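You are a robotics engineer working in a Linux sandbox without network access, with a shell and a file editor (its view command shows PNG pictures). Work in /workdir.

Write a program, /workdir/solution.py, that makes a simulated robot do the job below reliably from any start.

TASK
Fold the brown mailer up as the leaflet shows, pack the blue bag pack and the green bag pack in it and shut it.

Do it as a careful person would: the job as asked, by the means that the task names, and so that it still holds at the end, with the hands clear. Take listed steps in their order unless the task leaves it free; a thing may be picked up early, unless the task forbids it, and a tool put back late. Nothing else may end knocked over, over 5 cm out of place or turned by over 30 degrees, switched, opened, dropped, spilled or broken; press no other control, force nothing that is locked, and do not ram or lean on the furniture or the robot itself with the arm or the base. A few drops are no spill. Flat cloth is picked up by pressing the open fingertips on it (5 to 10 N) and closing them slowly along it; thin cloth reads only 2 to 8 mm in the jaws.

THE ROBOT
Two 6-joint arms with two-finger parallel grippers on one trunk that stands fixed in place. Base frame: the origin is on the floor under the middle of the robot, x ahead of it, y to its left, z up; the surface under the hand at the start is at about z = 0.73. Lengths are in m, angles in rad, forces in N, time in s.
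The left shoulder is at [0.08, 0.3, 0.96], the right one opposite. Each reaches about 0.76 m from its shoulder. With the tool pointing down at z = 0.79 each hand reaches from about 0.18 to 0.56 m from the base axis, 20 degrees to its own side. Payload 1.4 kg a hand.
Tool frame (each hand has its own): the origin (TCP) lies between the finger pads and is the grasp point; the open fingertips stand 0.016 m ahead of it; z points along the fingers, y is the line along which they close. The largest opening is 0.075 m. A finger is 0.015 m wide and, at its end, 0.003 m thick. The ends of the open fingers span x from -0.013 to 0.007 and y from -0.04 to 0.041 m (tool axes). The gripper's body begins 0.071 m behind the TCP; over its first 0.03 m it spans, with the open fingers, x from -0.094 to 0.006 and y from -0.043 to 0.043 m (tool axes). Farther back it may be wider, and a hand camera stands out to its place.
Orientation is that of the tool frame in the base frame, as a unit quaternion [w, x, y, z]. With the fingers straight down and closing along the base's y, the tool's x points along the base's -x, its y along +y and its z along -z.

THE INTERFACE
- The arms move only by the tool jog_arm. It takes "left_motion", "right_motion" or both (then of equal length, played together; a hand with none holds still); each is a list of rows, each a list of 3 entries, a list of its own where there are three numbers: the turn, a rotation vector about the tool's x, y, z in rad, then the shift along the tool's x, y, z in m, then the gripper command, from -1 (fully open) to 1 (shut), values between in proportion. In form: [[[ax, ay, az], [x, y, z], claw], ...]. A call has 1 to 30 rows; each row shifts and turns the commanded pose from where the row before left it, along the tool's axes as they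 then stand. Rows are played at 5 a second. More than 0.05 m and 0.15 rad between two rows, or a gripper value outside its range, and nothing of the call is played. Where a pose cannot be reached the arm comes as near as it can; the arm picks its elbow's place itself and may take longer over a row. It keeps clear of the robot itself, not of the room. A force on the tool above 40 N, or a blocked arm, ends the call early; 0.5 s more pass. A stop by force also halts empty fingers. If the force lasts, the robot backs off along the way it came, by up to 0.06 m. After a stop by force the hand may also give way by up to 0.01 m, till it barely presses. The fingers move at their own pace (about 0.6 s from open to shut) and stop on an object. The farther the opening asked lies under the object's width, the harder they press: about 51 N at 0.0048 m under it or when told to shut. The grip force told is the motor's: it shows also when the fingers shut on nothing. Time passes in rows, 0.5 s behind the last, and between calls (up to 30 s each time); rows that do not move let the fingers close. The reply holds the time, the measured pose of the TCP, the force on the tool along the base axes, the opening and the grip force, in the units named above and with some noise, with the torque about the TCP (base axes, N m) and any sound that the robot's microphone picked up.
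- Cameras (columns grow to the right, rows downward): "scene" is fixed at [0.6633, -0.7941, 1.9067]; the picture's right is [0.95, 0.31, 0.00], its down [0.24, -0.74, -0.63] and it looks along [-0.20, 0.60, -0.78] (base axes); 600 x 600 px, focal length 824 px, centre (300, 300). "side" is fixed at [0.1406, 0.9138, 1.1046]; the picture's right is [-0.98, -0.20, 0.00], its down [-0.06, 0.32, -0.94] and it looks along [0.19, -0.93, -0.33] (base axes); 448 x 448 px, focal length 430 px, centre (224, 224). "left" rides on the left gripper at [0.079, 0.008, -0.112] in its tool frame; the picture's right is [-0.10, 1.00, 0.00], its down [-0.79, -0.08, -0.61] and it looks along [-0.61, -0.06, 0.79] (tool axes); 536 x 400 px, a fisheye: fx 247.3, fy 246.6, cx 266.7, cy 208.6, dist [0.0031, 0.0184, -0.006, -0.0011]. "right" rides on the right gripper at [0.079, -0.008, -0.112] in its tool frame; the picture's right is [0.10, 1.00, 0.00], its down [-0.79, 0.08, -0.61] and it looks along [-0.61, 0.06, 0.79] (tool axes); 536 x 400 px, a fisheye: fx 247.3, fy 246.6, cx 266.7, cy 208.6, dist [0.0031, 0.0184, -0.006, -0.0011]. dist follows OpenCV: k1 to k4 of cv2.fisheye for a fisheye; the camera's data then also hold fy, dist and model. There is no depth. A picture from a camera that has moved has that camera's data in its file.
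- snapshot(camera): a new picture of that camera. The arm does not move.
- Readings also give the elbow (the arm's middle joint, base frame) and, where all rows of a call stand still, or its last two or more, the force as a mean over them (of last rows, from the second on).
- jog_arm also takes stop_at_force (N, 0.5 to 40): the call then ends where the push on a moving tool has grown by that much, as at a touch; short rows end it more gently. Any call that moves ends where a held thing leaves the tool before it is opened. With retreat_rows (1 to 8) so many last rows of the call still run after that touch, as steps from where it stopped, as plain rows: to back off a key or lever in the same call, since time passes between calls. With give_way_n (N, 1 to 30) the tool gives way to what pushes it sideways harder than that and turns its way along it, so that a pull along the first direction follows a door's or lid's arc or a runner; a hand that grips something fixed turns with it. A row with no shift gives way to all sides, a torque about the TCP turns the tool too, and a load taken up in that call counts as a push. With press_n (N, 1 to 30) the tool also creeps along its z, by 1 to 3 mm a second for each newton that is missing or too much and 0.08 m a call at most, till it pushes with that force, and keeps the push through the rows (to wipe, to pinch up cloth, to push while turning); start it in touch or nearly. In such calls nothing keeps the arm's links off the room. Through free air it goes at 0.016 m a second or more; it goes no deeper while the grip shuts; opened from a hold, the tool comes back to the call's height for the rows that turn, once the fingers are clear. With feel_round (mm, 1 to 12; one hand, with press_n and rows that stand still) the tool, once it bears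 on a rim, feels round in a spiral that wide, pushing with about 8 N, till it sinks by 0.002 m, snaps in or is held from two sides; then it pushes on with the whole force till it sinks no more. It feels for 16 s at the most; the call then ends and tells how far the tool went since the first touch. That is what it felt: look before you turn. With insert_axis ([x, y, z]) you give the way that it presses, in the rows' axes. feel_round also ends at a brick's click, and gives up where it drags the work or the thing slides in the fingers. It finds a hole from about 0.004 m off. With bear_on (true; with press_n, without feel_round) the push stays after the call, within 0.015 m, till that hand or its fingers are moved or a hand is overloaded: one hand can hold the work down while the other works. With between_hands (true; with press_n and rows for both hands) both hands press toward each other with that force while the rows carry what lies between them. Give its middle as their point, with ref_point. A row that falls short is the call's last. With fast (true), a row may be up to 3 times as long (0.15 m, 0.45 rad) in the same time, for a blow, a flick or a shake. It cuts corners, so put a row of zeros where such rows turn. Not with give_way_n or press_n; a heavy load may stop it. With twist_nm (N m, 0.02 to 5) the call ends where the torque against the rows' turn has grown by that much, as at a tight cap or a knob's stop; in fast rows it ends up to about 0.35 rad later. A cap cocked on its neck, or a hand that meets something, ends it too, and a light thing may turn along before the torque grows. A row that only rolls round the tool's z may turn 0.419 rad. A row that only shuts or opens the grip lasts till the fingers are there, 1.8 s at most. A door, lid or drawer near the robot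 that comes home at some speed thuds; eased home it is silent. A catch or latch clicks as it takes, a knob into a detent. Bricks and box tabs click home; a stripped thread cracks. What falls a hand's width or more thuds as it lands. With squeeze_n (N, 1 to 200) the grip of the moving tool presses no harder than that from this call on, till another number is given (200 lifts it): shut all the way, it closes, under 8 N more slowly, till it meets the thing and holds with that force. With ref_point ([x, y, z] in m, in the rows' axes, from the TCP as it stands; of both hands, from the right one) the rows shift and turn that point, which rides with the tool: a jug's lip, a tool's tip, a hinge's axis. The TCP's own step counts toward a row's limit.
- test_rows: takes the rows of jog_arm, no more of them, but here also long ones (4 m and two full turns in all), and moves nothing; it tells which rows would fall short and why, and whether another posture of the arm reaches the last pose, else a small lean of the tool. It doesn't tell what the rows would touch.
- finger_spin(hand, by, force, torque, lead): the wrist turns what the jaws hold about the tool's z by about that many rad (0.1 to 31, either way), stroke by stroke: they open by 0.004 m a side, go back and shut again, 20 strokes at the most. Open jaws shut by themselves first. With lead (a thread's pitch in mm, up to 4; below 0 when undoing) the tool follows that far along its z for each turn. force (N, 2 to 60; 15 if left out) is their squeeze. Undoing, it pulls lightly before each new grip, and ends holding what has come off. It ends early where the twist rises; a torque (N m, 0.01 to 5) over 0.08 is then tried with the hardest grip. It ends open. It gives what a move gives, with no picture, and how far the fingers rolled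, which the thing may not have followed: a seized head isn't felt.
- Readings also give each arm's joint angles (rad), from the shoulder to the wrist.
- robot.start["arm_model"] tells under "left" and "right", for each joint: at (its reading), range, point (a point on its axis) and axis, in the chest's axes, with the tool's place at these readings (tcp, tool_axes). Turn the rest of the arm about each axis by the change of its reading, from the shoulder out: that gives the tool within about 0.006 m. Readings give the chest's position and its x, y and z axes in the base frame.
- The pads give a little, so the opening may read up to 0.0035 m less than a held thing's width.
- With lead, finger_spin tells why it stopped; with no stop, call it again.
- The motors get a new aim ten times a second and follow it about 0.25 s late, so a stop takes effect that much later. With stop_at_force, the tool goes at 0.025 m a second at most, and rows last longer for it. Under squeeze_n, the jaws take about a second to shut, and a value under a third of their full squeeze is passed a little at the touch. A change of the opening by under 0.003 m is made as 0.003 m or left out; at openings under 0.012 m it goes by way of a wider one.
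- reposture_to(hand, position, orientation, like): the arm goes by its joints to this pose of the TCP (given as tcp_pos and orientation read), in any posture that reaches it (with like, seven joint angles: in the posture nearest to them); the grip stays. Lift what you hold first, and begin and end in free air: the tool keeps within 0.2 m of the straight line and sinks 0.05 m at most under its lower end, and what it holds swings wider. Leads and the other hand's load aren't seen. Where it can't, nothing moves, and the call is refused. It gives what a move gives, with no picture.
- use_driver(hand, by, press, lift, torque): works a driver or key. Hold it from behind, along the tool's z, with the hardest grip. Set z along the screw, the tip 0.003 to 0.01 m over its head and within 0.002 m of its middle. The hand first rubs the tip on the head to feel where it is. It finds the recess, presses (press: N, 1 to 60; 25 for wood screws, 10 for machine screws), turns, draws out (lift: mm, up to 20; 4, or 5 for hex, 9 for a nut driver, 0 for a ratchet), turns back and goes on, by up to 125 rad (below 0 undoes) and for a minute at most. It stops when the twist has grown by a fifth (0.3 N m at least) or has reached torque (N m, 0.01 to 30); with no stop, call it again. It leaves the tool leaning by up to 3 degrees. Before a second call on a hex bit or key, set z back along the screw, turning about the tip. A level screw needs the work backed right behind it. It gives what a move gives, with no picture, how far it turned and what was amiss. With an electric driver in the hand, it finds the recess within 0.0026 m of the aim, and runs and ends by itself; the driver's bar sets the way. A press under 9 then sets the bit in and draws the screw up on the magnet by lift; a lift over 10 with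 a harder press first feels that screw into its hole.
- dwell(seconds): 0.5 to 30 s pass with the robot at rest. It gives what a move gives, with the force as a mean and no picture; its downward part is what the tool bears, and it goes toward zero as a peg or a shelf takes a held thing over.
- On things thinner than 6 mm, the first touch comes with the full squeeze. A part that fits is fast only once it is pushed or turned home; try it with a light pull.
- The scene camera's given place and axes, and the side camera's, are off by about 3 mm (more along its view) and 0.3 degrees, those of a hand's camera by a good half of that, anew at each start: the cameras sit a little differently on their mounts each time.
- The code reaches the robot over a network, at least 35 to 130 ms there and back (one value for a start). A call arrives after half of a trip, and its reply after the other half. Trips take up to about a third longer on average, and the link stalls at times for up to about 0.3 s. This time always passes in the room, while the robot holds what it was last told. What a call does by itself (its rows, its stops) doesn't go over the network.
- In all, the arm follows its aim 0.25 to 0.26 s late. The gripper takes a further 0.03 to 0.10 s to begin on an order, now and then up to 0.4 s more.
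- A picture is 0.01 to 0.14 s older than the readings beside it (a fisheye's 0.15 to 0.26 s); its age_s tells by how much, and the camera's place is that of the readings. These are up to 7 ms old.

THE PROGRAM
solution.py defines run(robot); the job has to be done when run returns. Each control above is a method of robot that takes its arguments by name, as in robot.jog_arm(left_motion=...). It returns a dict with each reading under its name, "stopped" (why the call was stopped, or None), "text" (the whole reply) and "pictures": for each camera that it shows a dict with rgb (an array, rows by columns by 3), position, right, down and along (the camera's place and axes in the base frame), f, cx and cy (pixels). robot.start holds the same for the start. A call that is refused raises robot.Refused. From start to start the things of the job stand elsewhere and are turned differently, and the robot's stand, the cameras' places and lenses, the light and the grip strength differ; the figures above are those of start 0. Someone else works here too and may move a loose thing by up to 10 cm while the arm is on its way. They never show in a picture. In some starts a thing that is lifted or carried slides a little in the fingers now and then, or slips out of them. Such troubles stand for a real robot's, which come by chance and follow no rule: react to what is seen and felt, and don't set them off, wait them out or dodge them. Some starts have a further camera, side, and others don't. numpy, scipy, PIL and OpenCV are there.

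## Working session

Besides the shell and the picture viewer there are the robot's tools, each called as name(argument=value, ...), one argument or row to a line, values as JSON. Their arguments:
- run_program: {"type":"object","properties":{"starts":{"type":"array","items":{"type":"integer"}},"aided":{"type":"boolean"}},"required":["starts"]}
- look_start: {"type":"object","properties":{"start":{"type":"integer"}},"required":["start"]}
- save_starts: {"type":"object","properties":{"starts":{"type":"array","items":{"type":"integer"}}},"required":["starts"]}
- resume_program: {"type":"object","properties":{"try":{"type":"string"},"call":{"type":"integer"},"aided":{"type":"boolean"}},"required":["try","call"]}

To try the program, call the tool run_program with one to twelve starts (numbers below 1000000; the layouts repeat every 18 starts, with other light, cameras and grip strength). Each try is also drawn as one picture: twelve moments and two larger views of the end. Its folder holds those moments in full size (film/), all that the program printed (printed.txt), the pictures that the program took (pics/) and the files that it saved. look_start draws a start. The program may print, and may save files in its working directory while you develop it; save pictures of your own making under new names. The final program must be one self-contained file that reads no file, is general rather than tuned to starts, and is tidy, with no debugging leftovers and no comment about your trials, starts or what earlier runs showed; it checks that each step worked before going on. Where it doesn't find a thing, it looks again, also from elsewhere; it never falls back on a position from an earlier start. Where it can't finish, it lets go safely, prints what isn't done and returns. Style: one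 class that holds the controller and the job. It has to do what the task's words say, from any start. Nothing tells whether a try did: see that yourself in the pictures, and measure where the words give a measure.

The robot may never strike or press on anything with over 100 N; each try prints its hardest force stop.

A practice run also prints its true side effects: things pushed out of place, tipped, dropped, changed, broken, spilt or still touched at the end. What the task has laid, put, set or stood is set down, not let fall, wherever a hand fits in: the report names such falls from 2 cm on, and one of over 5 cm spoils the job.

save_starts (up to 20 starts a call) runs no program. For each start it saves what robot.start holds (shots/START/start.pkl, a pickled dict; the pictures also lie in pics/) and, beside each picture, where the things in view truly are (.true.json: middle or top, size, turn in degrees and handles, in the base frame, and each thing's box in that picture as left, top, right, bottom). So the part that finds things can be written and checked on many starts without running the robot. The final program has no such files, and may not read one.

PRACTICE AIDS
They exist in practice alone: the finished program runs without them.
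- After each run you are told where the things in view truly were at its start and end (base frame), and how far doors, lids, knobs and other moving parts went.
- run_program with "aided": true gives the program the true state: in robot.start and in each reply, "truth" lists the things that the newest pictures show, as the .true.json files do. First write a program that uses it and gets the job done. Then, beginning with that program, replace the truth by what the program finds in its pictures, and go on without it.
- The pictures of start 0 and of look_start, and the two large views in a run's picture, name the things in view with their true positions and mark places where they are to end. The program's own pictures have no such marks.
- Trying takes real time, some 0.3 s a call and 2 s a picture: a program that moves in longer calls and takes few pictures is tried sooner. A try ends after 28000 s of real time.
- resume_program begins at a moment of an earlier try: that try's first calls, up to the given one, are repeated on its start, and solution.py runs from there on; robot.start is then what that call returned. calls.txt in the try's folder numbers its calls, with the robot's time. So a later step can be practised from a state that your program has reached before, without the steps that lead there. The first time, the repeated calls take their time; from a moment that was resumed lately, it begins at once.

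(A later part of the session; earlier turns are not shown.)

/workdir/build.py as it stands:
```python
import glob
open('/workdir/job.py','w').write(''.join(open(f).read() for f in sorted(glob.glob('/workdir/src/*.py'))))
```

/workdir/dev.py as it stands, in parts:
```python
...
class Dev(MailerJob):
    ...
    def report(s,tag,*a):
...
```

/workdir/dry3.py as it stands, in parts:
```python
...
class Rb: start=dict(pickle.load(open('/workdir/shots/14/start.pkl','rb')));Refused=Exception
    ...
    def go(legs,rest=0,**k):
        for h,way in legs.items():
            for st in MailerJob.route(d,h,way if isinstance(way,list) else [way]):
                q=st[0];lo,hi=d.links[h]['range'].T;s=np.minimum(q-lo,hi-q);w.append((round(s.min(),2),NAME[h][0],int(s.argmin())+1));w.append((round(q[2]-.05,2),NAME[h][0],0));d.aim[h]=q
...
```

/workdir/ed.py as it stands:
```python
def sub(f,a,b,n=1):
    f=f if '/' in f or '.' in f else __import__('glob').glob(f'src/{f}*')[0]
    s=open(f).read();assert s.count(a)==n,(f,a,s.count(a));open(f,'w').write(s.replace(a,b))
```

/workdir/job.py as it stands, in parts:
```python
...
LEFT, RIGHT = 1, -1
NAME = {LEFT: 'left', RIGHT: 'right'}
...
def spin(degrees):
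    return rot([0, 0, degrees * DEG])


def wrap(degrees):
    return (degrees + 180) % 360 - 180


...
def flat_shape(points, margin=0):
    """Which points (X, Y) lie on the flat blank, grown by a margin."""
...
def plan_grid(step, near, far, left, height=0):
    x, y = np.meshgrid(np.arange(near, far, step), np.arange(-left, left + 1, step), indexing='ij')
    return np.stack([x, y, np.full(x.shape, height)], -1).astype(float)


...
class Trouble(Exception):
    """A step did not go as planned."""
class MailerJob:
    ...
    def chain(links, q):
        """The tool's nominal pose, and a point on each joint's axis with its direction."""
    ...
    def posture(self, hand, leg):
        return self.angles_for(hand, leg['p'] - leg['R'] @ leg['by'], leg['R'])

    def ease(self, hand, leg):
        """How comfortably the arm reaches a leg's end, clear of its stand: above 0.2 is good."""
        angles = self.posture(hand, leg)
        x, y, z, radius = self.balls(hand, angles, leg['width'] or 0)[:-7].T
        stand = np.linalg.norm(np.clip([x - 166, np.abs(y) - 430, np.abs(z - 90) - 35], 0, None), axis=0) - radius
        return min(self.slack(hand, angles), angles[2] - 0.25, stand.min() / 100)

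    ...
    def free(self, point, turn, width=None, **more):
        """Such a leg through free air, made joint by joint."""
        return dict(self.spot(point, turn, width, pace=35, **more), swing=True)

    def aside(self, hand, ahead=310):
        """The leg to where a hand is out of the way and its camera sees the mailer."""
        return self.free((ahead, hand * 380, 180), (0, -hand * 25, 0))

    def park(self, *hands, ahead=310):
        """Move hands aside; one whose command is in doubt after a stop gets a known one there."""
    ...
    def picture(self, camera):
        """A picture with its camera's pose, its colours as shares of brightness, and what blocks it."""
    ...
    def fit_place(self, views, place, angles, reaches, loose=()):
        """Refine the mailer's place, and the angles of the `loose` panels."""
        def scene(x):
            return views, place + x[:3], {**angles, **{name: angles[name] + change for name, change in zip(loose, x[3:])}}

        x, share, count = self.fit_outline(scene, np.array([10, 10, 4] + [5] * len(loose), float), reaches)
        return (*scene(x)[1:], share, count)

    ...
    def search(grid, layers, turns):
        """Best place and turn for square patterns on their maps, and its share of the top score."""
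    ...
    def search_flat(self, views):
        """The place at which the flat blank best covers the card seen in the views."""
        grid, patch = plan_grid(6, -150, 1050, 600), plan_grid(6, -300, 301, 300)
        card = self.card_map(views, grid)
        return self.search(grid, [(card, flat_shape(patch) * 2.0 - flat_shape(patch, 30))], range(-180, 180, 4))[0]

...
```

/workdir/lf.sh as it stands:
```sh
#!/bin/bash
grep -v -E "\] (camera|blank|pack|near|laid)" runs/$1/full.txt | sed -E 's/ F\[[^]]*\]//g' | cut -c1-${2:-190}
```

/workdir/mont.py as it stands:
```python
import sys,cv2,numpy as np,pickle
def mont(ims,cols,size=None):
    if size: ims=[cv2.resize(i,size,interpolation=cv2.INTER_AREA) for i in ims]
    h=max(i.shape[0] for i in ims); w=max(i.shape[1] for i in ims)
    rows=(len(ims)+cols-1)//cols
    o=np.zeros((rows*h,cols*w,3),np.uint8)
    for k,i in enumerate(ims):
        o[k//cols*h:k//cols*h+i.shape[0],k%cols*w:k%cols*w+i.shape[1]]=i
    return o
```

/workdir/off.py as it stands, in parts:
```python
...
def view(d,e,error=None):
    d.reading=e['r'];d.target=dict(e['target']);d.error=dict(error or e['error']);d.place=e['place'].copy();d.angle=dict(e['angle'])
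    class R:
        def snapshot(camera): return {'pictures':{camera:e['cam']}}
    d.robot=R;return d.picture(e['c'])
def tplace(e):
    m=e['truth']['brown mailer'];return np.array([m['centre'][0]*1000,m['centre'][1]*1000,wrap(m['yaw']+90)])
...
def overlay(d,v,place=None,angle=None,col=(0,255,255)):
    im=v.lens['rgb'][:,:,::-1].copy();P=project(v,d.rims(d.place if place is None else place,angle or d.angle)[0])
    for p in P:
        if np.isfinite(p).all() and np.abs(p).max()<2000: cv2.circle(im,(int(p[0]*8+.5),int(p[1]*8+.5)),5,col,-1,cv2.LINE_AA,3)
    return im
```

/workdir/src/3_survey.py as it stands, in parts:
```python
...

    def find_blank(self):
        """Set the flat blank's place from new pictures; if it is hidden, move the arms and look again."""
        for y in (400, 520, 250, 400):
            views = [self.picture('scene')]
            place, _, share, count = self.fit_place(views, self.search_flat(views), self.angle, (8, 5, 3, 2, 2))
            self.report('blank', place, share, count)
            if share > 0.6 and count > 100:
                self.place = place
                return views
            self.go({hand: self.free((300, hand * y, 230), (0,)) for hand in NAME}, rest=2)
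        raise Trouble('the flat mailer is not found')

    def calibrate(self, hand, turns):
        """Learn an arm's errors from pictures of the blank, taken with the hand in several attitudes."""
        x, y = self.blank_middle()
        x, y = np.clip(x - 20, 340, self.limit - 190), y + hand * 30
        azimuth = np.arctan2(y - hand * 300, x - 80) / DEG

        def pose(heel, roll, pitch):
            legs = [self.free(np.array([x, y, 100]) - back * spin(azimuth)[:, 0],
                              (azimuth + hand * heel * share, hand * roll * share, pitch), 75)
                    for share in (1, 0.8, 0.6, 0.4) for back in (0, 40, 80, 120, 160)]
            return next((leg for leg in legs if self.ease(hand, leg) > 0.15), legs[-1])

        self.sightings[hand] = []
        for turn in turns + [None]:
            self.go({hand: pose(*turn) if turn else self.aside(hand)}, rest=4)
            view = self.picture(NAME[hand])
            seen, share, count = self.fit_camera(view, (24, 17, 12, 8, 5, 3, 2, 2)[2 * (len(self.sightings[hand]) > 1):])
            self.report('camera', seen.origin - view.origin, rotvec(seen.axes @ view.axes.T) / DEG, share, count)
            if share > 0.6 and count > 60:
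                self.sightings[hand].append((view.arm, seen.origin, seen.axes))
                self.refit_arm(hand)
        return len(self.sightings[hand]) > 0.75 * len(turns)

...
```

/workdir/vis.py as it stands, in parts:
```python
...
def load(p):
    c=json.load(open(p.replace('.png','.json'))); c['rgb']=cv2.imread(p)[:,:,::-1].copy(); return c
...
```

View /workdir/v/a.png

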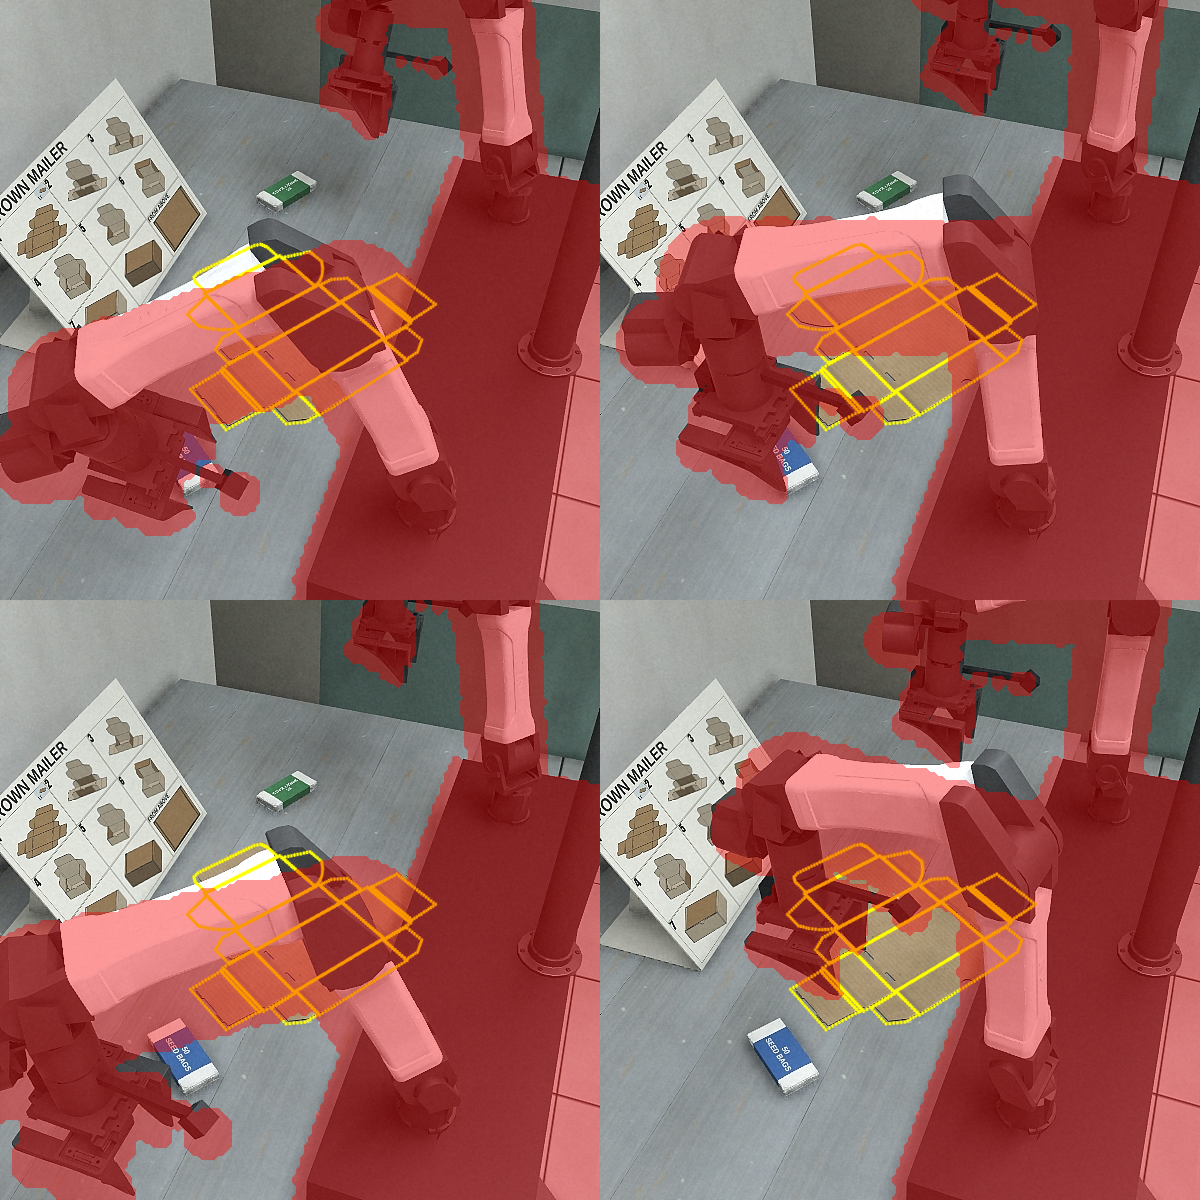

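save_starts(
  starts=[1000,1001,1002,1003,1004,1005,1006,1007,1008,1009,1010,1011,1012,1013,1014,1015,1016,1017,1018,1019],
)

```text
shots/1000: start.pkl, pics/000_scene.true.json, pics/000_right.true.json, pics/000_left.true.json, pics/000_side.true.json
shots/1001: start.pkl, pics/000_scene.true.json, pics/000_right.true.json, pics/000_left.true.json, pics/000_side.true.json
shots/1002: start.pkl, pics/000_scene.true.json, pics/000_right.true.json, pics/000_left.true.json, pics/000_side.true.json
shots/1003: start.pkl, pics/000_scene.true.json, pics/000_right.true.json, pics/000_left.true.json, pics/000_side.true.json
shots/1004: start.pkl, pics/000_scene.true.json, pics/000_right.true.json, pics/000_left.true.json, pics/000_side.true.json
shots/1005: start.pkl, pics/000_scene.true.json, pics/000_right.true.json, pics/000_left.true.json, pics/000_side.true.json
shots/1006: start.pkl, pics/000_scene.true.json, pics/000_right.true.json, pics/000_left.true.json, pics/000_side.true.json
shots/1007: start.pkl, pics/000_scene.true.json, pics/000_right.true.json, pics/000_left.true.json, pics/000_side.true.json
shots/1008: start.pkl, pics/000_scene.true.json, pics/000_right.true.json, pics/000_left.true.json, pics/000_side.true.json
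shots/1009: start.pkl, pics/000_scene.true.json, pics/000_right.true.json, pics/000_left.true.json, pics/000_side.true.json
shots/1010: start.pkl, pics/000_scene.true.json, pics/000_right.true.json, pics/000_left.true.json, pics/000_side.true.json
shots/1011: start.pkl, pics/000_scene.true.json, pics/000_right.true.json, pics/000_left.true.json, pics/000_side.true.json
shots/1012: start.pkl, pics/000_scene.true.json, pics/000_right.true.json, pics/000_left.true.json, pics/000_side.true.json
shots/1013: start.pkl, pics/000_scene.true.json, pics/000_right.true.json, pics/000_left.true.json, pics/000_side.true.json
shots/1014: start.pkl, pics/000_scene.true.json, pics/000_right.true.json, pics/000_left.true.json, pics/000_side.true.json
shots/1015: start.pkl, pics/000_scene.true.json, pics/000_right.true.json, pics/000_left.true.json, pics/000_side.true.json
shots/1016: start.pkl, pics/000_scene.true.json, pics/000_right.true.json, pics/000_left.true.json, pics/000_side.true.json
shots/1017: start.pkl, pics/000_scene.true.json, pics/000_right.true.json, pics/000_left.true.json, pics/000_side.true.json
shots/1018: start.pkl, pics/000_scene.true.json, pics/000_right.true.json, pics/000_left.true.json, pics/000_side.true.json
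shots/1019: start.pkl, pics/000_scene.true.json, pics/000_right.true.json, pics/000_left.true.json, pics/000_side.true.json
```

```bash
cd /workdir && cat > cams.py <<'EOF'
import glob,pickle,numpy as np,re
np.set_printoptions(precision=0,suppress=True)
C={}
for f in sorted(glob.glob('runs/*/log.pkl')):
    s=int(re.search(r'start(\d+)',f)[1])
    if s in C or s<18: continue
    try: D=pickle.load(open(f,'rb'))
    except Exception as e: continue
    for e in D['log']:
        if e.get('c')=='scene': C[s]=(np.array(e['cam']['position'])*1000-[0,0,730],e['cam']['f']);break
for f in glob.glob('shots/*/start.pkl'):
    c=pickle.load(open(f,'rb'))['pictures']['scene'];C[int(f.split('/')[1])]=(np.array(c['position'])*1000-[0,0,730],c['f'])
pickle.dump(C,open('cams.pkl','wb'))
for l in range(18):
    print(l,' '.join(f'{s}:{C[s][0].round().astype(int).tolist()}'.replace(' ','') for s in sorted(C) if s%18==l))
EOF
python cams.py
```

```text
0 0:[663,-794,1177] 18:[734,674,729] 36:[682,689,747] 54:[677,-800,1167] 1008:[578,-472,952]
1 1:[323,720,1163] 19:[478,-688,830] 37:[-138,-1349,1135] 55:[23,849,990] 1009:[596,-637,831]
2 2:[-472,-1546,1377] 20:[306,697,686] 38:[110,-658,702] 56:[138,839,1151] 1010:[260,684,892]
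3 3:[81,994,824] 21:[-115,-917,839] 39:[378,-733,826] 57:[215,-906,1139] 1011:[99,778,1080]
4 4:[868,-1328,1108] 22:[-60,1012,810] 40:[192,638,826] 58:[317,716,765] 1012:[21,-461,948]
5 5:[86,1365,1142] 23:[536,1077,1064] 41:[131,1115,790] 59:[240,827,618] 1013:[771,-552,860]
6 6:[161,582,889] 24:[48,424,942] 42:[767,686,622] 60:[540,-739,754] 1014:[79,974,841]
7 7:[308,-729,836] 25:[669,-852,701] 43:[304,-675,897] 61:[304,-672,883] 1015:[456,-863,683]
8 8:[215,-600,790] 26:[510,679,864] 44:[560,1033,1073] 62:[56,-929,1478] 1016:[92,-679,623]
9 9:[562,655,689] 27:[123,-1031,874] 45:[-56,-908,944] 63:[76,-558,842] 1017:[743,-557,904]
10 10:[190,-504,921] 28:[-55,616,590] 46:[244,638,772] 1000:[120,-416,958] 1018:[227,622,794]
11 11:[-381,-1222,1017] 29:[227,842,1215] 47:[995,-950,950] 1001:[102,490,921] 1019:[196,541,927]
12 12:[642,580,916] 30:[273,-656,607] 48:[778,-1105,1182] 1002:[620,825,710]
13 13:[817,529,760] 31:[124,-728,759] 49:[157,1099,856] 1003:[130,478,964]
14 14:[119,-508,962] 32:[-22,431,948] 50:[-434,1141,1020] 1004:[579,738,804]
15 15:[94,-500,932] 33:[703,678,854] 51:[679,693,780] 1005:[-58,-418,869]
16 16:[248,429,1007] 34:[316,-743,869] 52:[51,360,945] 1006:[454,-873,801]
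17 17:[94,-355,966] 35:[336,853,644] 53:[406,683,899] 1007:[139,-486,961]
```

```bash
cd /workdir && cat > vis.py <<'EOF'
from off import *
import json
d=MailerJob(Rb);d.trace=d.report=lambda *a:None
C=pickle.load(open('cams.pkl','rb'))
def truth_place(l):
    t=json.load(open(f'shots/{l}/pics/000_scene.true.json'));t=t['things'] if isinstance(t,dict) else t
    m=[x for x in t if x['name']=='brown mailer'][0];return np.array([m['centre'][0]*1000,m['centre'][1]*1000,wrap(m['yaw']+90)])
P={l:truth_place(l) for l in range(18)}
g=plan_grid(6,-130,290,230).reshape(-1,3);g=g[flat_shape(g,8)&~flat_shape(g,0)]
def outline(p): return g@spin(p[2]).T+[*p[:2],0]
def hidden(balls,origin,pts):
    rays=pts-origin;rays/=np.linalg.norm(rays,axis=1,keepdims=True)
    b=balls-[*origin,0];x,y,z,r=b.T
    al=np.clip(rays@[x,y,z],0,None)
    return (x*x+y*y+z*z-al**2<(r+3)**2).any(-1)
def slab(origin,pts):
    rays=pts-origin;h=np.zeros(len(pts),bool)
    for height in (50,90,130):
        lv=origin+rays*min(height-origin[2],0)/np.minimum(rays[:,2:],-.01);h|=(lv[:,0]<175)&(abs(lv[:,1])<440)
    return h
def balls(hand,leg):
    b=d.balls(hand,d.posture(hand,leg),75);b[-14:,3]+=20;return b
def cand(hand):
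    o={'aside':d.aside(hand)}
    for x in (120,200,300,400,500):
        for y in (100,250,400,520):
            for z in (130,230,380):
                az=np.arctan2(y-300,x-80)/DEG
                l=d.free((x,hand*y,z),(hand*az,0,0))
                if d.ease(hand,l)>.1: o[x,y,z]=l
    return o
if __name__=='__main__':
    print({l:p.round().astype(int).tolist() for l,p in P.items()})
    B={h:{k:balls(h,l) for k,l in cand(h).items()} for h in NAME}
    keys=list(B[1]);print(keys)
    R={}
    for s,(o,f) in C.items():
        h=1 if o[1]>0 else -1
        for tag,p in (('start',P[s%18]),('L',np.array([435,-40,62])),('R',np.array([435,40,-62]))):
            pts=outline(p);base=slab(o,pts)|hidden(B[-h]['aside'],o,pts)
            R[s,tag]=[1-(base|hidden(B[h][k],o,pts)).mean() for k in keys]
    pickle.dump((keys,R),open('vis.pkl','wb'))
    M=np.array(list(R.values()));ks=list(R)
    for i in np.argsort(-np.percentile(M,5,axis=0))[:12].tolist()+[0]: print(keys[i],np.round(np.percentile(M[:,i],(0,5,20,50))*100))
    print([(ks[i],round(M[i,0],2)) for i in np.argsort(M[:,0])[:25]])
EOF
python vis.py
```

```text
{0: [349, 43, 158], 1: [295, -28, -33], 2: [435, -49, -68], 3: [485, -23, 0], 4: [333, -14, 20], 5: [353, 128, -128], 6: [421, -64, -60], 7: [428, -45, 14], 8: [447, 58, -51], 9: [533, -47, 137], 10: [370, 41, -17], 11: [447, -26, -33], 12: [422, 109, 109], 13: [429, -93, 127], 14: [445, -3, 19], 15: [390, 56, -14], 16: [508, -143, 119], 17: [479, 60, 32]}
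['aside', (120, 100, 230), (120, 400, 230), (120, 520, 130), (120, 520, 230), (200, 100, 130), (200, 100, 230), (200, 250, 130), (200, 250, 230), (200, 400, 130), (200, 400, 230), (200, 520, 130), (200, 520, 230), (300, 100, 130), (300, 100, 230), (300, 250, 130), (300, 250, 230), (300, 400, 130), (300, 400, 230), (300, 520, 130), (300, 520, 230), (400, 100, 130), (400, 250, 130), (400, 250, 230), (400, 400, 130), (400, 520, 130), (500, 250, 130), (500, 400, 130)]
(120, 100, 230) [ 57.  76. 100. 100.]
(200, 100, 130) [47. 66. 80. 91.]
(200, 100, 230) [ 41.  65.  84. 100.]
(200, 250, 130) [37. 57. 66. 77.]
(120, 520, 130) [  0.  52.  94. 100.]
(200, 250, 230) [38. 51. 62. 82.]
(300, 100, 230) [31. 51. 69. 92.]
(300, 100, 130) [33. 50. 65. 82.]
(120, 400, 230) [ 10.  50.  82. 100.]
(300, 250, 130) [13. 41. 55. 66.]
(400, 100, 130) [28. 39. 52. 76.]
(120, 520, 230) [  5.  32.  85. 100.]
aside [ 0. 16. 35. 75.]
[((30, 'start'), np.float64(0.0)), ((30, 'L'), np.float64(0.0)), ((30, 'R'), np.float64(0.02)), ((45, 'L'), np.float64(0.09)), ((2, 'L'), np.float64(0.11)), ((31, 'L'), np.float64(0.11)), ((21, 'L'), np.float64(0.11)), ((38, 'L'), np.float64(0.13)), ((38, 'R'), np.float64(0.14)), ((1014, 'start'), np.float64(0.15)), ((3, 'start'), np.float64(0.15)), ((31, 'R'), np.float64(0.16)), ((21, 'start'), np.float64(0.16)), ((45, 'R'), np.float64(0.16)), ((45, 'start'), np.float64(0.17)), ((21, 'R'), np.float64(0.18)), ((37, 'L'), np.float64(0.18)), ((31, 'start'), np.float64(0.19)), ((27, 'L'), np.float64(0.19)), ((2, 'R'), np.float64(0.2)), ((37, 'R'), np.float64(0.21)), ((1016, 'L'), np.float64(0.21)), ((49, 'L'), np.float64(0.22)), ((59, 'L'), np.float64(0.23)), ((50, 'R'), np.float64(0.23))]
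```

```bash
cd /workdir && cat ed.py && cat > vis2.py <<'EOF'
import pickle,numpy as np,itertools
keys,R=pickle.load(open('vis.pkl','rb'));M=np.array(list(R.values()))
o=[]
for a,b in itertools.combinations(range(len(keys)),2):
    m=M[:,[0,a,b]].max(1);o.append((np.percentile(m,2),np.percentile(m,10),keys[a],keys[b],m.min()))
for x in sorted(o,key=lambda x:-x[0])[:20]: print(x)
from off import *
d=MailerJob(Rb);print(d.links[1]['bones'],d.links[1]['range'],d.links[1]['axes'],d.links[-1]['axes'])
EOF
python vis2.py
```

```text
def sub(f,a,b,n=1):
    f=f if '/' in f or '.' in f else __import__('glob').glob(f'src/{f}*')[0]
    s=open(f).read();assert s.count(a)==n,(f,a,s.count(a));open(f,'w').write(s.replace(a,b))
(np.float64(0.744156626506024), np.float64(0.8677710843373494), 'aside', (120, 100, 230), np.float64(0.6295180722891567))
(np.float64(0.744156626506024), np.float64(0.8710843373493975), (120, 100, 230), (120, 400, 230), np.float64(0.6295180722891567))
(np.float64(0.744156626506024), np.float64(0.8930722891566265), (120, 100, 230), (120, 520, 130), np.float64(0.6295180722891567))
(np.float64(0.744156626506024), np.float64(0.8780120481927711), (120, 100, 230), (120, 520, 230), np.float64(0.6295180722891567))
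(np.float64(0.744156626506024), np.float64(0.8677710843373494), (120, 100, 230), (200, 100, 130), np.float64(0.6295180722891567))
(np.float64(0.744156626506024), np.float64(0.8677710843373494), (120, 100, 230), (200, 100, 230), np.float64(0.6295180722891567))
(np.float64(0.744156626506024), np.float64(0.8677710843373494), (120, 100, 230), (200, 250, 130), np.float64(0.6295180722891567))
(np.float64(0.744156626506024), np.float64(0.8677710843373494), (120, 100, 230), (200, 250, 230), np.float64(0.6295180722891567))
(np.float64(0.744156626506024), np.float64(0.8677710843373494), (120, 100, 230), (200, 400, 130), np.float64(0.6295180722891567))
(np.float64(0.744156626506024), np.float64(0.8677710843373494), (120, 100, 230), (200, 400, 230), np.float64(0.6295180722891567))
(np.float64(0.744156626506024), np.float64(0.8957831325301205), (120, 100, 230), (200, 520, 130), np.float64(0.6295180722891567))
(np.float64(0.744156626506024), np.float64(0.891867469879518), (120, 100, 230), (200, 520, 230), np.float64(0.6295180722891567))
(np.float64(0.744156626506024), np.float64(0.8677710843373494), (120, 100, 230), (300, 100, 130), np.float64(0.6295180722891567))
(np.float64(0.744156626506024), np.float64(0.8677710843373494), (120, 100, 230), (300, 100, 230), np.float64(0.6295180722891567))
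(np.float64(0.744156626506024), np.float64(0.8677710843373494), (120, 100, 230), (300, 250, 130), np.float64(0.6295180722891567))
(np.float64(0.744156626506024), np.float64(0.8677710843373494), (120, 100, 230), (300, 250, 230), np.float64(0.6295180722891567))
(np.float64(0.744156626506024), np.float64(0.8677710843373494), (120, 100, 230), (300, 400, 130), np.float64(0.6295180722891567))
(np.float64(0.744156626506024), np.float64(0.8677710843373494), (120, 100, 230), (300, 400, 230), np.float64(0.6295180722891567))
(np.float64(0.744156626506024), np.float64(0.8930722891566265), (120, 100, 230), (300, 520, 130), np.float64(0.6295180722891567))
(np.float64(0.744156626506024), np.float64(0.8930722891566265), (120, 100, 230), (300, 520, 230), np.float64(0.6295180722891567))
[0.1+0.2j 0.2-0.j  0. -0.1j] [[-2.6  3. ]
 [-1.5  2.1]
 [ 0.   3.1]
 [-1.5  1.5]
 [ 0.   3.1]
 [-2.1  2.1]] [[ 0.   0.  -1. ]
 [-0.6  0.8  0. ]
 [-0.6  0.8  0. ]
 [-0.6  0.8  0. ]
 [ 0.8  0.6  0. ]
 [-0.  -0.   1. ]] [[ 0.   0.   1. ]
 [ 0.6  0.8  0. ]
 [ 0.6  0.8  0. ]
 [ 0.6  0.8  0. ]
 [-0.8  0.6 -0. ]
 [ 0.  -0.  -1. ]]
```

```bash
cd /workdir && for s in 52 53 54 56 57 58 59 60 61 62 63; do echo -n "$s: "; grep blank runs/085_start$s/full.txt | sed -E 's/.*\] ([0-9.]+) ([0-9]+) err \[ *([^]]*)\]/\1 \2 (\3)/; s/  +/ /g' | tr '\n' ';' | cut -c1-420; echo; done; for s in 38 45 50; do f=$(ls -d runs/067_start$s runs/074_start$s 2>/dev/null | tail -1); echo -n "$s: "; grep blank $f/full.txt | sed -E 's/.*\] ([0-9.]+) ([0-9]+) err \[ *([^]]*)\]/\1 \2 (\3)/; s/  +/ /g' | tr '\n' ';' | cut -c1-420; echo; done
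```

```text
52: 0.95 248 (-4.6 5.8 0.2);0.96 248 (-4.5 5.8 0.2);0.96 248 (-4.6 5.8 0.2);0.98 240 (-4.4 6.1 -0.1);0.98 255 (-2.9 5.5 -0.4);0.99 238 (-3.6 5.1 -0.4);0.99 238 (-3.6 5.1 -0.5);0.99 238 (-3.6 5.1 -0.4);

53: 0.98 208 (-5.3 -2.7 -0.3);0.98 213 (-5.3 -2.7 -0.3);0.99 214 (-5.4 -2.7 -0.3);0.99 212 (-5.8 -3.1 -0.1);0.98 204 (-6.8 -3.6 0.2);0.98 211 (-6.8 -3.6 0.2);0.97 210 (-6.8 -3.6 0.2);0.96 211 (-6.1 -3.6 -0.3);

54: 0.95 191 (-3.8 -3.4 0.8);0.96 191 (-3.8 -3.4 0.8);0.95 191 (-3.9 -3.4 0.8);0.98 245 (-3.2 -2.5 -0. );0.98 234 (-3.2 -3.1 0.4);0.99 234 (-3.1 -2.8 0.1);0.99 236 (-3.2 -3. 0.7);0.98 236 (-2.5 -2.9 0.3);0.99 236 (-2.6 -2.9 0.3);0.98 236 (-2.5 -3. 0.3);

56: 0.98 175 (2.1 5.2 0. );0.96 176 (2.1 5.2 0. );0.93 176 (2.2 5.2 0. );0.90 166 (2.3 4.6 0.2);0.93 164 (2.2 5.4 -0.1);0.93 165 (2.3 5.4 -0.1);0.93 164 (2.2 5.4 -0.1);

57: 1.00 158 (2.4 -7.3 0.1);1.00 168 (2.2 -7.2 0. );0.99 163 (2.3 -7.2 0.1);1.00 169 (2. -6.4 -0.2);0.98 159 (1.3 -6.7 0.1);0.98 159 (1.3 -6.7 0.1);0.99 157 (1.3 -6.5 0.1);

58: 0.99 107 (8.7 -2.8 0.3);1.00 99 (8.7 -2.9 0.4);0.10 100 (3.1 130.8 -35.4);1.00 106 (8.8 -2.8 0.4);1.00 100 (8.8 -2.6 0.3);0.11 96 (11.3 131.7 -41.3);1.00 106 (8.7 -2.8 0.4);1.00 127 (8.2 -2.7 0.3);0.98 121 (8.2 -2.5 -0.3);0.98 122 (8.1 -2.5 -0.3);0.98 122 (8.1 -2.4 -0.3);

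59: 0.95 98 (1.5 5.8 -0.5);0.97 123 (2.1 5.2 -0.3);1.00 87 (1.6 5.3 -0.6);0.97 123 (2.1 5.2 -0.3);1.00 100 (1.9 5.5 -0.5);0.97 125 (2.1 5.2 -0.3);0.99 95 (2.8 5.9 0.1);0.96 167 (2.4 5.7 -0.1);0.98 60 (2.4 6.2 -0.5);0.97 165 (1.7 6. -0.3);0.93 59 (3.4 6.9 0.3);0.90 177 (1.5 6.4 0.6);1.00 60 (2.5 6.8 -0.1);0.94 170 (1. 5.9 -0.1);1.00 52 (1.2 8.1 0.3);0.96 159 (1. 6. -0.1);1.00 53 (0.8 8.3 0.5);0.95 158 (0.9 6. -0.1);

60: 0.98 182 (1.7 -4.2 0.2);0.98 177 (1.6 -4.3 0.2);0.98 172 (1.6 -4.3 0.2);0.98 206 (1.3 -4.2 0.1);0.98 218 (1.7 -4.2 -0.2);0.99 214 (1.7 -4.2 -0.2);0.99 216 (1.7 -4.2 -0.2);

61: 0.99 160 (3.7 -3.1 0.1);0.99 178 (3.4 -2.8 -0.1);0.99 169 (4.2 -3.4 0.3);1.00 198 (4.2 -2.8 -0. );1.00 188 (3.5 -2.7 0.6);1.00 185 (3.5 -2.8 0.6);1.00 185 (3.5 -2.8 0.6);1.00 187 (4. -2.8 0.2);

62: 0.96 196 (1.2 9. -0.5);0.98 172 (1.4 9.2 -0.6);0.98 172 (1.4 9.2 -0.6);0.97 145 (1. 9.7 -0.3);0.97 145 (1. 9.6 -0.3);0.97 145 (1. 9.7 -0.3);

63: 0.98 133 (-0.8 4.7 0.3);0.91 150 (-0.7 4.6 0.3);0.90 149 (-0.7 4.7 0.3);0.88 153 (-1.1 5.5 0. );0.89 150 (-1.1 6. -0.5);0.84 153 (-0.4 6.6 -0.8);0.86 154 (-0.5 5.9 -0. );0.92 155 (-0.4 5.8 -0.2);0.91 153 (-0.4 5.7 -0.2);0.89 153 (-0.4 5.8 -0.3);

38: 0.87 55 (2.8 7. 0.2);0.89 87 (2.5 7.7 0.3);0.76 71 (3.3 6.4 -0. );0.71 194 (3.5 6.7 0. );0.91 67 (3. 6.8 0. );0.87 87 (2.5 7.6 0.3);0.88 74 (4.8 4.7 -0.7);0.71 194 (3.3 6.8 0. );0.89 64 (3. 6.9 0.1);0.87 87 (2.6 7.6 0.3);0.89 72 (4.7 4.6 -0.7);0.71 194 (3.4 6.7 0. );0.87 46 (2.8 7.6 -0.1);0.85 60 (2.5 8.3 0.1);0.08 74 (-129.5 -168.7 -159.1);0.70 183 (3.5 7.2 -0.2);0.80 45 (3.1 7. -0.3);0.93 55 (2.2 7.9 -0. );0.18 57 

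45: 0.04 83 (-58. -121.3 -153.1);0.28 86 (-6.7 30.1 120.4);1.00 65 (1.1 8.5 -0.1);0.97 189 (0.5 9.5 0.2);0.06 88 (-46.9 -109. -157.5);0.35 72 (-6.5 29.6 120.1);1.00 55 (0.6 8.6 0.1);0.97 188 (0.5 9.5 0.2);0.17 48 (13.8 -31.8 167.3);0.37 71 (-6.5 29.6 120.2);1.00 55 (0.5 8.7 0.1);0.97 188 (0.5 9.5 0.2);0.08 111 (-13. -136.3 -48.5);1.00 67 (0.6 8.6 -0.7);1.00 53 (0.4 8.6 -0.7);0.98 171 (0.4 9.3 -0.4);0.38 63 (0.1 10.1 -180

50: 0.95 58 (3. 7.2 0.5);1.00 97 (1.9 7.2 0.2);1.00 93 (2.5 6.8 0.4);0.99 110 (2.6 6.9 0.4);1.00 47 (2.8 6.9 0.4);0.99 97 (1.9 7.2 0.3);1.00 79 (2.4 6.7 0.2);0.99 115 (2.4 7. 0.3);0.98 51 (3. 6.9 0.4);1.00 92 (1.9 7. 0.3);1.00 78 (2.4 6.8 0.2);1.00 115 (2.5 7. 0.3);1.00 69 (2.3 7.4 -0.1);1.00 114 (2.5 7.7 -0.2);1.00 58 (2.6 7.5 -0.3);1.00 106 (3.8 7.2 -0.2);1.00 60 (2.5 7.2 -0.5);1.00 79 (3.7 7.1 -0.2);1.00 75 (2.9 7.4 -
```

```bash
cd /workdir && python - <<'EOF'
from ed import sub
sub('0',"""        p, R, points, _ = self.chain(self.links[hand], angles)
        finger""","""        p, R, points, axes = self.chain(self.links[hand], angles)
        finger""")
sub('0',"""        limbs = [(wrist + 35 * motor, wrist + 72 * motor, 2, 38), (pitch, wrist + 45 * motor, 2, 40),
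                 (elbow, pitch, 7, 38), (shoulder, elbow, 7, 42)]""","""        crook = pitch + rot(0.24 * axes[2]) @ (elbow - pitch)
        limbs = [(wrist + 35 * motor, wrist + 72 * motor, 2, 38), (pitch, wrist + 45 * motor, 2, 40),
                 (crook, pitch, 7, 38), (shoulder, elbow, 7, 42)]""")
EOF
cat > t55.py <<'EOF'
from off import *
ims=[]
for run,ns in (('085_start55',(2,8)),('074_start38',(2,4)),('085_start59',(2,)),('085_start63',(2,))):
  d,E=load(run)
  for n in ns:
    e=E[n];v=view(d,e)
    im=overlay(d,v,tplace(e))
    im[v.clear<.5]=(im[v.clear<.5]*.6+np.array([0,0,100])).astype(np.uint8)
    ims.append(cv2.resize(im,(480,480)))
print(abs(d.links[1]['bones'])*1000)
cv2.imwrite('v/a.png',mont(ims,3))
EOF
python t55.py
```

```text
[264.  252.2  74.1]Traceback (most recent call last):
  File "<stdin>", line 2, in <module>
  File "/workdir/ed.py", line 3, in sub
    s=open(f).read();assert s.count(a)==n,(f,a,s.count(a));open(f,'w').write(s.replace(a,b))
                            ^^^^^^^^^^^^^
AssertionError: ('src/0_head.py', '        p, R, points, _ = self.chain(self.links[hand], angles)\n        finger', 0)
```

View /workdir/v/a.png

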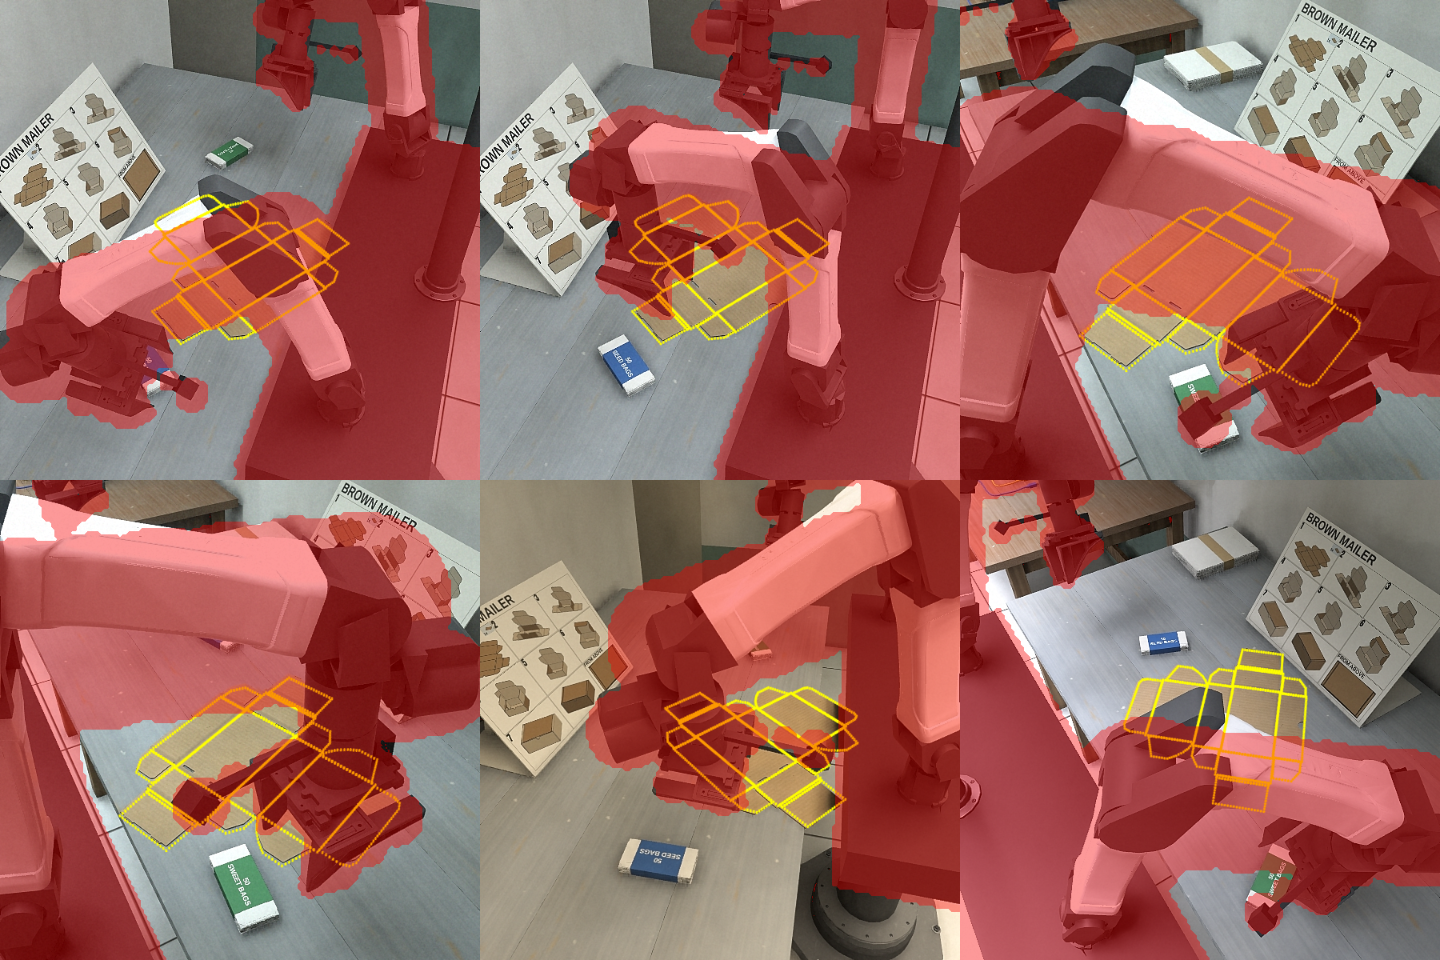

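```bash
cd /workdir && python - <<'EOF'
from ed import sub
sub('1',"""        p, R, points, _ = self.chain(self.links[hand], angles)
        finger""","""        p, R, points, axes = self.chain(self.links[hand], angles)
        finger""")
sub('1',"""        limbs = [(wrist + 35 * motor, wrist + 72 * motor, 2, 38), (pitch, wrist + 45 * motor, 2, 40),
                 (elbow, pitch, 7, 38), (shoulder, elbow, 7, 42)]""","""        crook = pitch + rot(0.24 * axes[2]) @ (elbow - pitch)
        limbs = [(wrist + 35 * motor, wrist + 72 * motor, 2, 38), (pitch, wrist + 45 * motor, 2, 40),
                 (crook, pitch, 7, 38), (shoulder, elbow, 7, 42)]""")
sub('2',"balls.reshape(2, -1, 4)[:, -14:, 3] += 20","balls.reshape(2, -1, 4)[:, -14:, 3] += 10")
EOF
python t55.py
```

```text
[264.  252.2  74.1]
```

View /workdir/v/a.png

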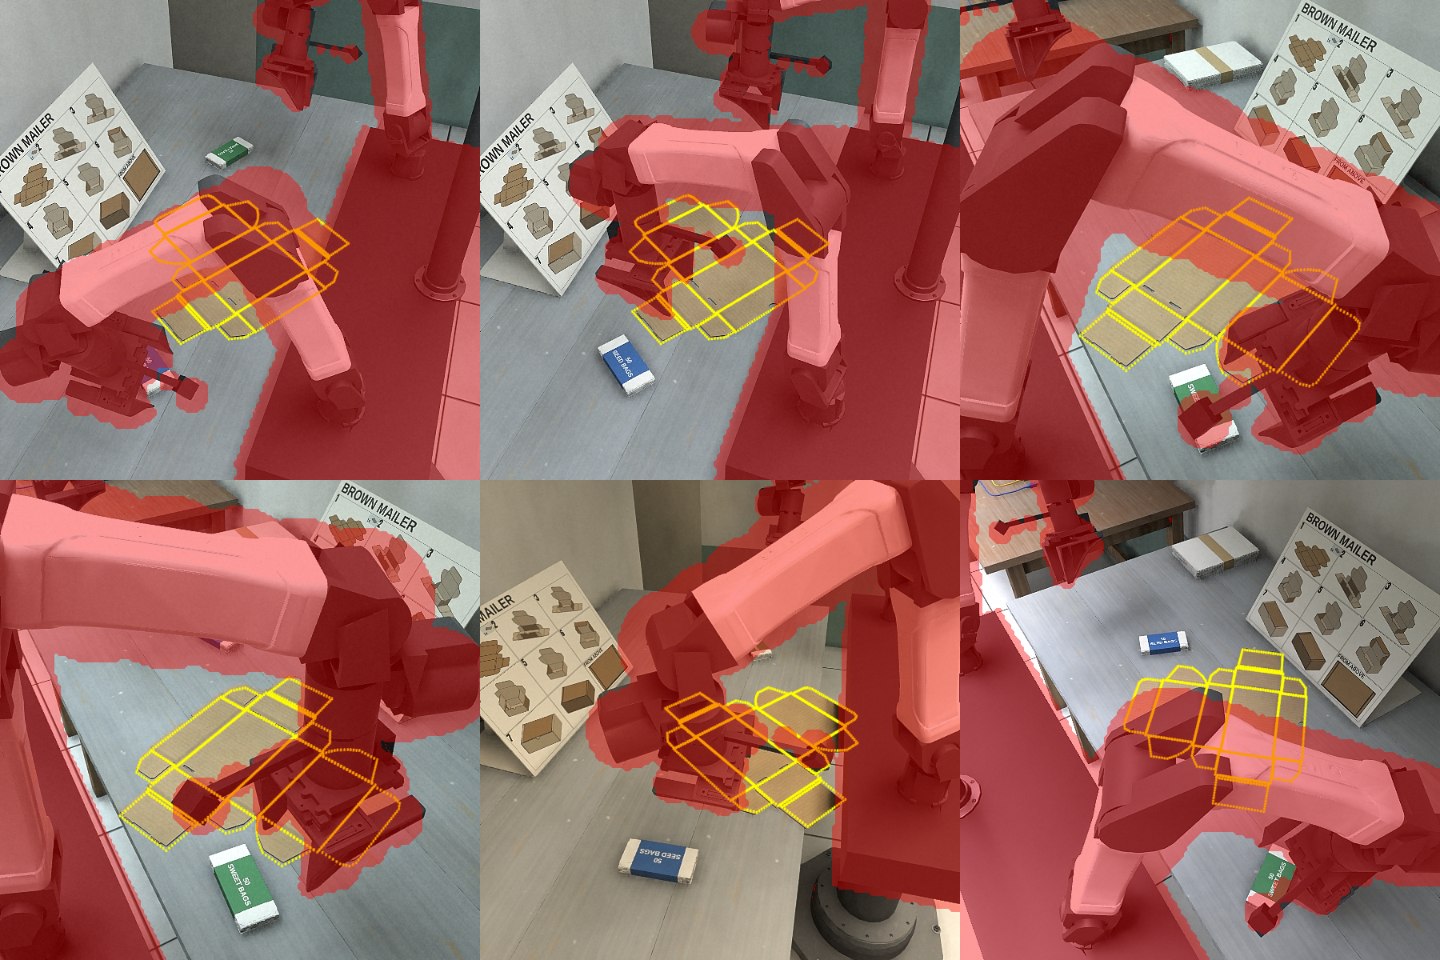

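```bash
cd /workdir && python - <<'EOF'
from ed import sub
s=open('src/3_survey.py').read()
a=s.index('    def find_blank(self):');b=s.index('    def calibrate(self, hand, turns):')
s=s[:a]+'''    def find_blank(self):
        """Set the flat blank's place from new pictures; while an arm hides it, swing that arm elsewhere and look again."""
        views = [self.picture('scene')]
        hand = LEFT if views[0].origin[1] > 0 else RIGHT
        poses = [self.free((x, hand * y, 230), (hand * heel,)) for x, y, heel in ((180, 110, -62), (300, 250, 0), (180, 510, 65))]
        while True:
            place, _, share, count = self.fit_place(views, self.search_flat(views), self.angle, (8, 5, 3, 2, 2))
            self.report('blank', place, share, count)
            if share > 0.6 and count > 125:
                break
            if not poses:
                raise Trouble('the flat mailer is not found')
            self.go({hand: poses.pop(0)}, rest=3)
            views.append(self.picture('scene'))
        if len(views) > 1:
            self.park(hand)
        self.place = place
        return views

'''+s[b:]
open('src/3_survey.py','w').write(s)
EOF
python build.py; cat dry3.py | head -40; cat lf.sh lt.sh; python - <<'EOF'
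from off import *
d=MailerJob(Rb)
for h in NAME:
    for x,y,heel in ((180, 110, -62), (300, 250, 0), (180, 510, 65)):
        l=d.free((x,h*y,230),(h*heel,));print(h,d.ease(h,l),np.round(d.posture(h,l),2).tolist())
EOF
```

```text
"""reach check of ear / wing / lid steps for many arms and box places"""
import build,pickle,glob
from dev import *
class Rb: start=dict(pickle.load(open('/workdir/shots/14/start.pkl','rb')));Refused=Exception
Rb.start.pop('truth',None)
def worst(d,f):
    w=[(9,)]
    def go(legs,rest=0,**k):
        for h,way in legs.items():
            for st in MailerJob.route(d,h,way if isinstance(way,list) else [way]):
                q=st[0];lo,hi=d.links[h]['range'].T;s=np.minimum(q-lo,hi-q);w.append((round(s.min(),2),NAME[h][0],int(s.argmin())+1));w.append((round(q[2]-.05,2),NAME[h][0],0));d.aim[h]=q
    d.go=go;d.wait=d.trace=d.snap=d.hold_box=d.check_grip=d.turn_box=lambda *a,**k:None;d.shortfall=d.distance=lambda *a:0;d.read_width=lambda h:6
    for h in NAME: d.aim[h]=d.posture(h,d.aside(h))
    f();return min(w)
ds=[Dev(Rb,(r.split('/')[1],'ready')) for r in sorted(glob.glob('runs/06[14]*/state_ready.pkl'))]
def scan(tag,place,f,mirror=1,**ang):
    o=[]
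    for d in ds:
        d.place=np.array(place,float);d.angle.update(back=89,lid=0,tuck=0);d.angle.update(ang);d.mirror=mirror;d.attempt=0;o.append(worst(d,lambda:f(d)))
    print(tag,place,sorted(o)[:3])
if __name__=='__main__':
    for h in(1,-1):
        for yaw in(-3,3):
            for end in(-1,1): scan(f'ear {h} {end}',(438,0,yaw),lambda d:d.fold_ear(h,end),h,back=76)
            scan(f'wing {h}',(426,0,yaw),lambda d:d.fold_wing(h),h)
    for pl in((440,-50,100),(490,-50,100),(400,-50,100),(440,-120,100),(440,20,100),(440,-50,85),(440,-50,115)):
        scan('crease',pl,lambda d:d.crease_lid(),tuck=54);scan('tuck',pl,lambda d:d.tuck_lid(),lid=38,tuck=58)
#!/bin/bash
grep -v -E "\] (camera|blank|pack|near|laid)" runs/$1/full.txt | sed -E 's/ F\[[^]]*\]//g' | cut -c1-${2:-190}
#!/bin/bash
# lt.sh RUN FROM-MARK [lines] : log after a mark, finished panels hidden
awk -v m="MARK $2" 'index($0,m){p=1} p' runs/$1/full.txt | grep -v -E "\] (camera|blank|near|laid)" | sed -E 's/ [LR](be|fe|i|o|t)=[0-9?-]+//g; s/ z-?0 t0//; s/ (back|front)=(89|9[01])\??//g; s/ [LR]w=10[2-4]\??//g' | cut -c1-${4:-200} | head -${3:-40}
1 0.23395142793676071 [1.0, -0.01, 1.85, 1.3, 1.56, -0.08]
1 0.23153192654428323 [0.17, 0.08, 1.76, 1.3, 1.57, 0.17]
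1 0.2320041322224149 [-1.04, 0.05, 1.78, 1.3, 1.59, 0.09]
-1 0.2342459870536311 [1.0, -0.01, 1.85, 1.3, 1.56, -0.08]
-1 0.23177203430926152 [0.17, 0.08, 1.76, 1.3, 1.57, 0.17]
-1 0.2322599240140777 [-1.04, 0.05, 1.78, 1.3, 1.59, 0.09]
```

```bash
cd /workdir && cat > pf.py <<'EOF'
import pickle,re,numpy as np,sys
np.set_printoptions(precision=0,suppress=True)
for s in range(52,64):
    if s==55: continue
    t=open(f'runs/085_start{s}/full.txt').read()
    m=re.search(r'\[(\d+)\] pinch (\w)',t);n=int(m[1]);h={'l':'left','r':'right'}[m[2]];o={'l':'right','r':'left'}[m[2]]
    E={e['n']:e for e in pickle.load(open(f'runs/085_start{s}/log.pkl','rb'))['log']}
    print(s,h[0],' | '.join(f"{np.linalg.norm(E[k]['r'][h+'_wrist_force']):.0f}/{np.linalg.norm(E[k]['r'][o+'_wrist_force']):.0f}"+('*' if E[k]['r']['stopped'] else '') for k in range(n-3,n+6)))
    for k in range(n-3,n+6):
        if E[k]['r']['stopped']: print('    ',k-n,E[k]['r']['stopped'][:260],E[k]['r'][h+'_wrist_force'],E[k-1]['r'][h+'_wrist_force'],E[k]['r'][h+'_grip_width'],E[k-1]['r'][h+'_grip_width'])
EOF
python pf.py
```

```text
52 l 19/4 | 15/4 | 14/3 | 15/7 | 9/7 | 3/4 | 20/4 | 15/4 | 15/4
53 l 19/4 | 18/5 | 15/4 | 16/6 | 14/5 | 4/2* | 3/0 | 2/4 | 2/4
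     2 stopped in row 2 (left hand): the force on the tool passed its limit at 40 N (the readings are from after the stop); the commanded pose is now the measured one [-0.4, 0.7, 4.4] [-0.8, -5.2, 12.8] 0.0669 0.0683
54 l 19/4 | 15/4 | 14/4 | 15/8 | 14/6 | 11/8 | 13/1 | 4/3 | 4/8
56 r 19/4 | 15/4 | 14/4 | 15/7 | 14/5 | 12/10 | 13/3 | 4/3 | 3/8
57 l 20/4 | 17/3 | 15/4 | 13/8 | 14/5 | 11/9 | 12/3 | 5/3 | 4/9
58 l 19/5 | 15/5 | 14/5 | 14/7 | 13/5 | 9/9 | 14/3 | 5/2 | 5/7
59 r 20/4 | 14/4 | 15/4 | 14/6 | 14/5 | 12/11 | 13/4 | 4/2 | 4/9
60 r 20/4 | 15/4 | 14/4 | 14/6 | 13/6 | 13/10 | 13/3 | 4/3 | 4/8
61 l 20/3 | 16/3 | 15/4 | 14/6 | 14/5 | 4/3* | 2/1 | 2/1 | 4/1
     2 stopped in row 2 (left hand): the force on the tool passed its limit at 40 N (the readings are from after the stop); the commanded pose is now the measured one [-0.3, 0.4, 4.0] [-0.1, -5.9, 12.4] 0.061 0.0625
62 r 19/4 | 17/4 | 15/3 | 14/6 | 14/4 | 10/9 | 12/3 | 5/3 | 5/8
63 l 19/5 | 14/4 | 15/4 | 14/8 | 15/4 | 12/10 | 13/2 | 4/2 | 5/10
```

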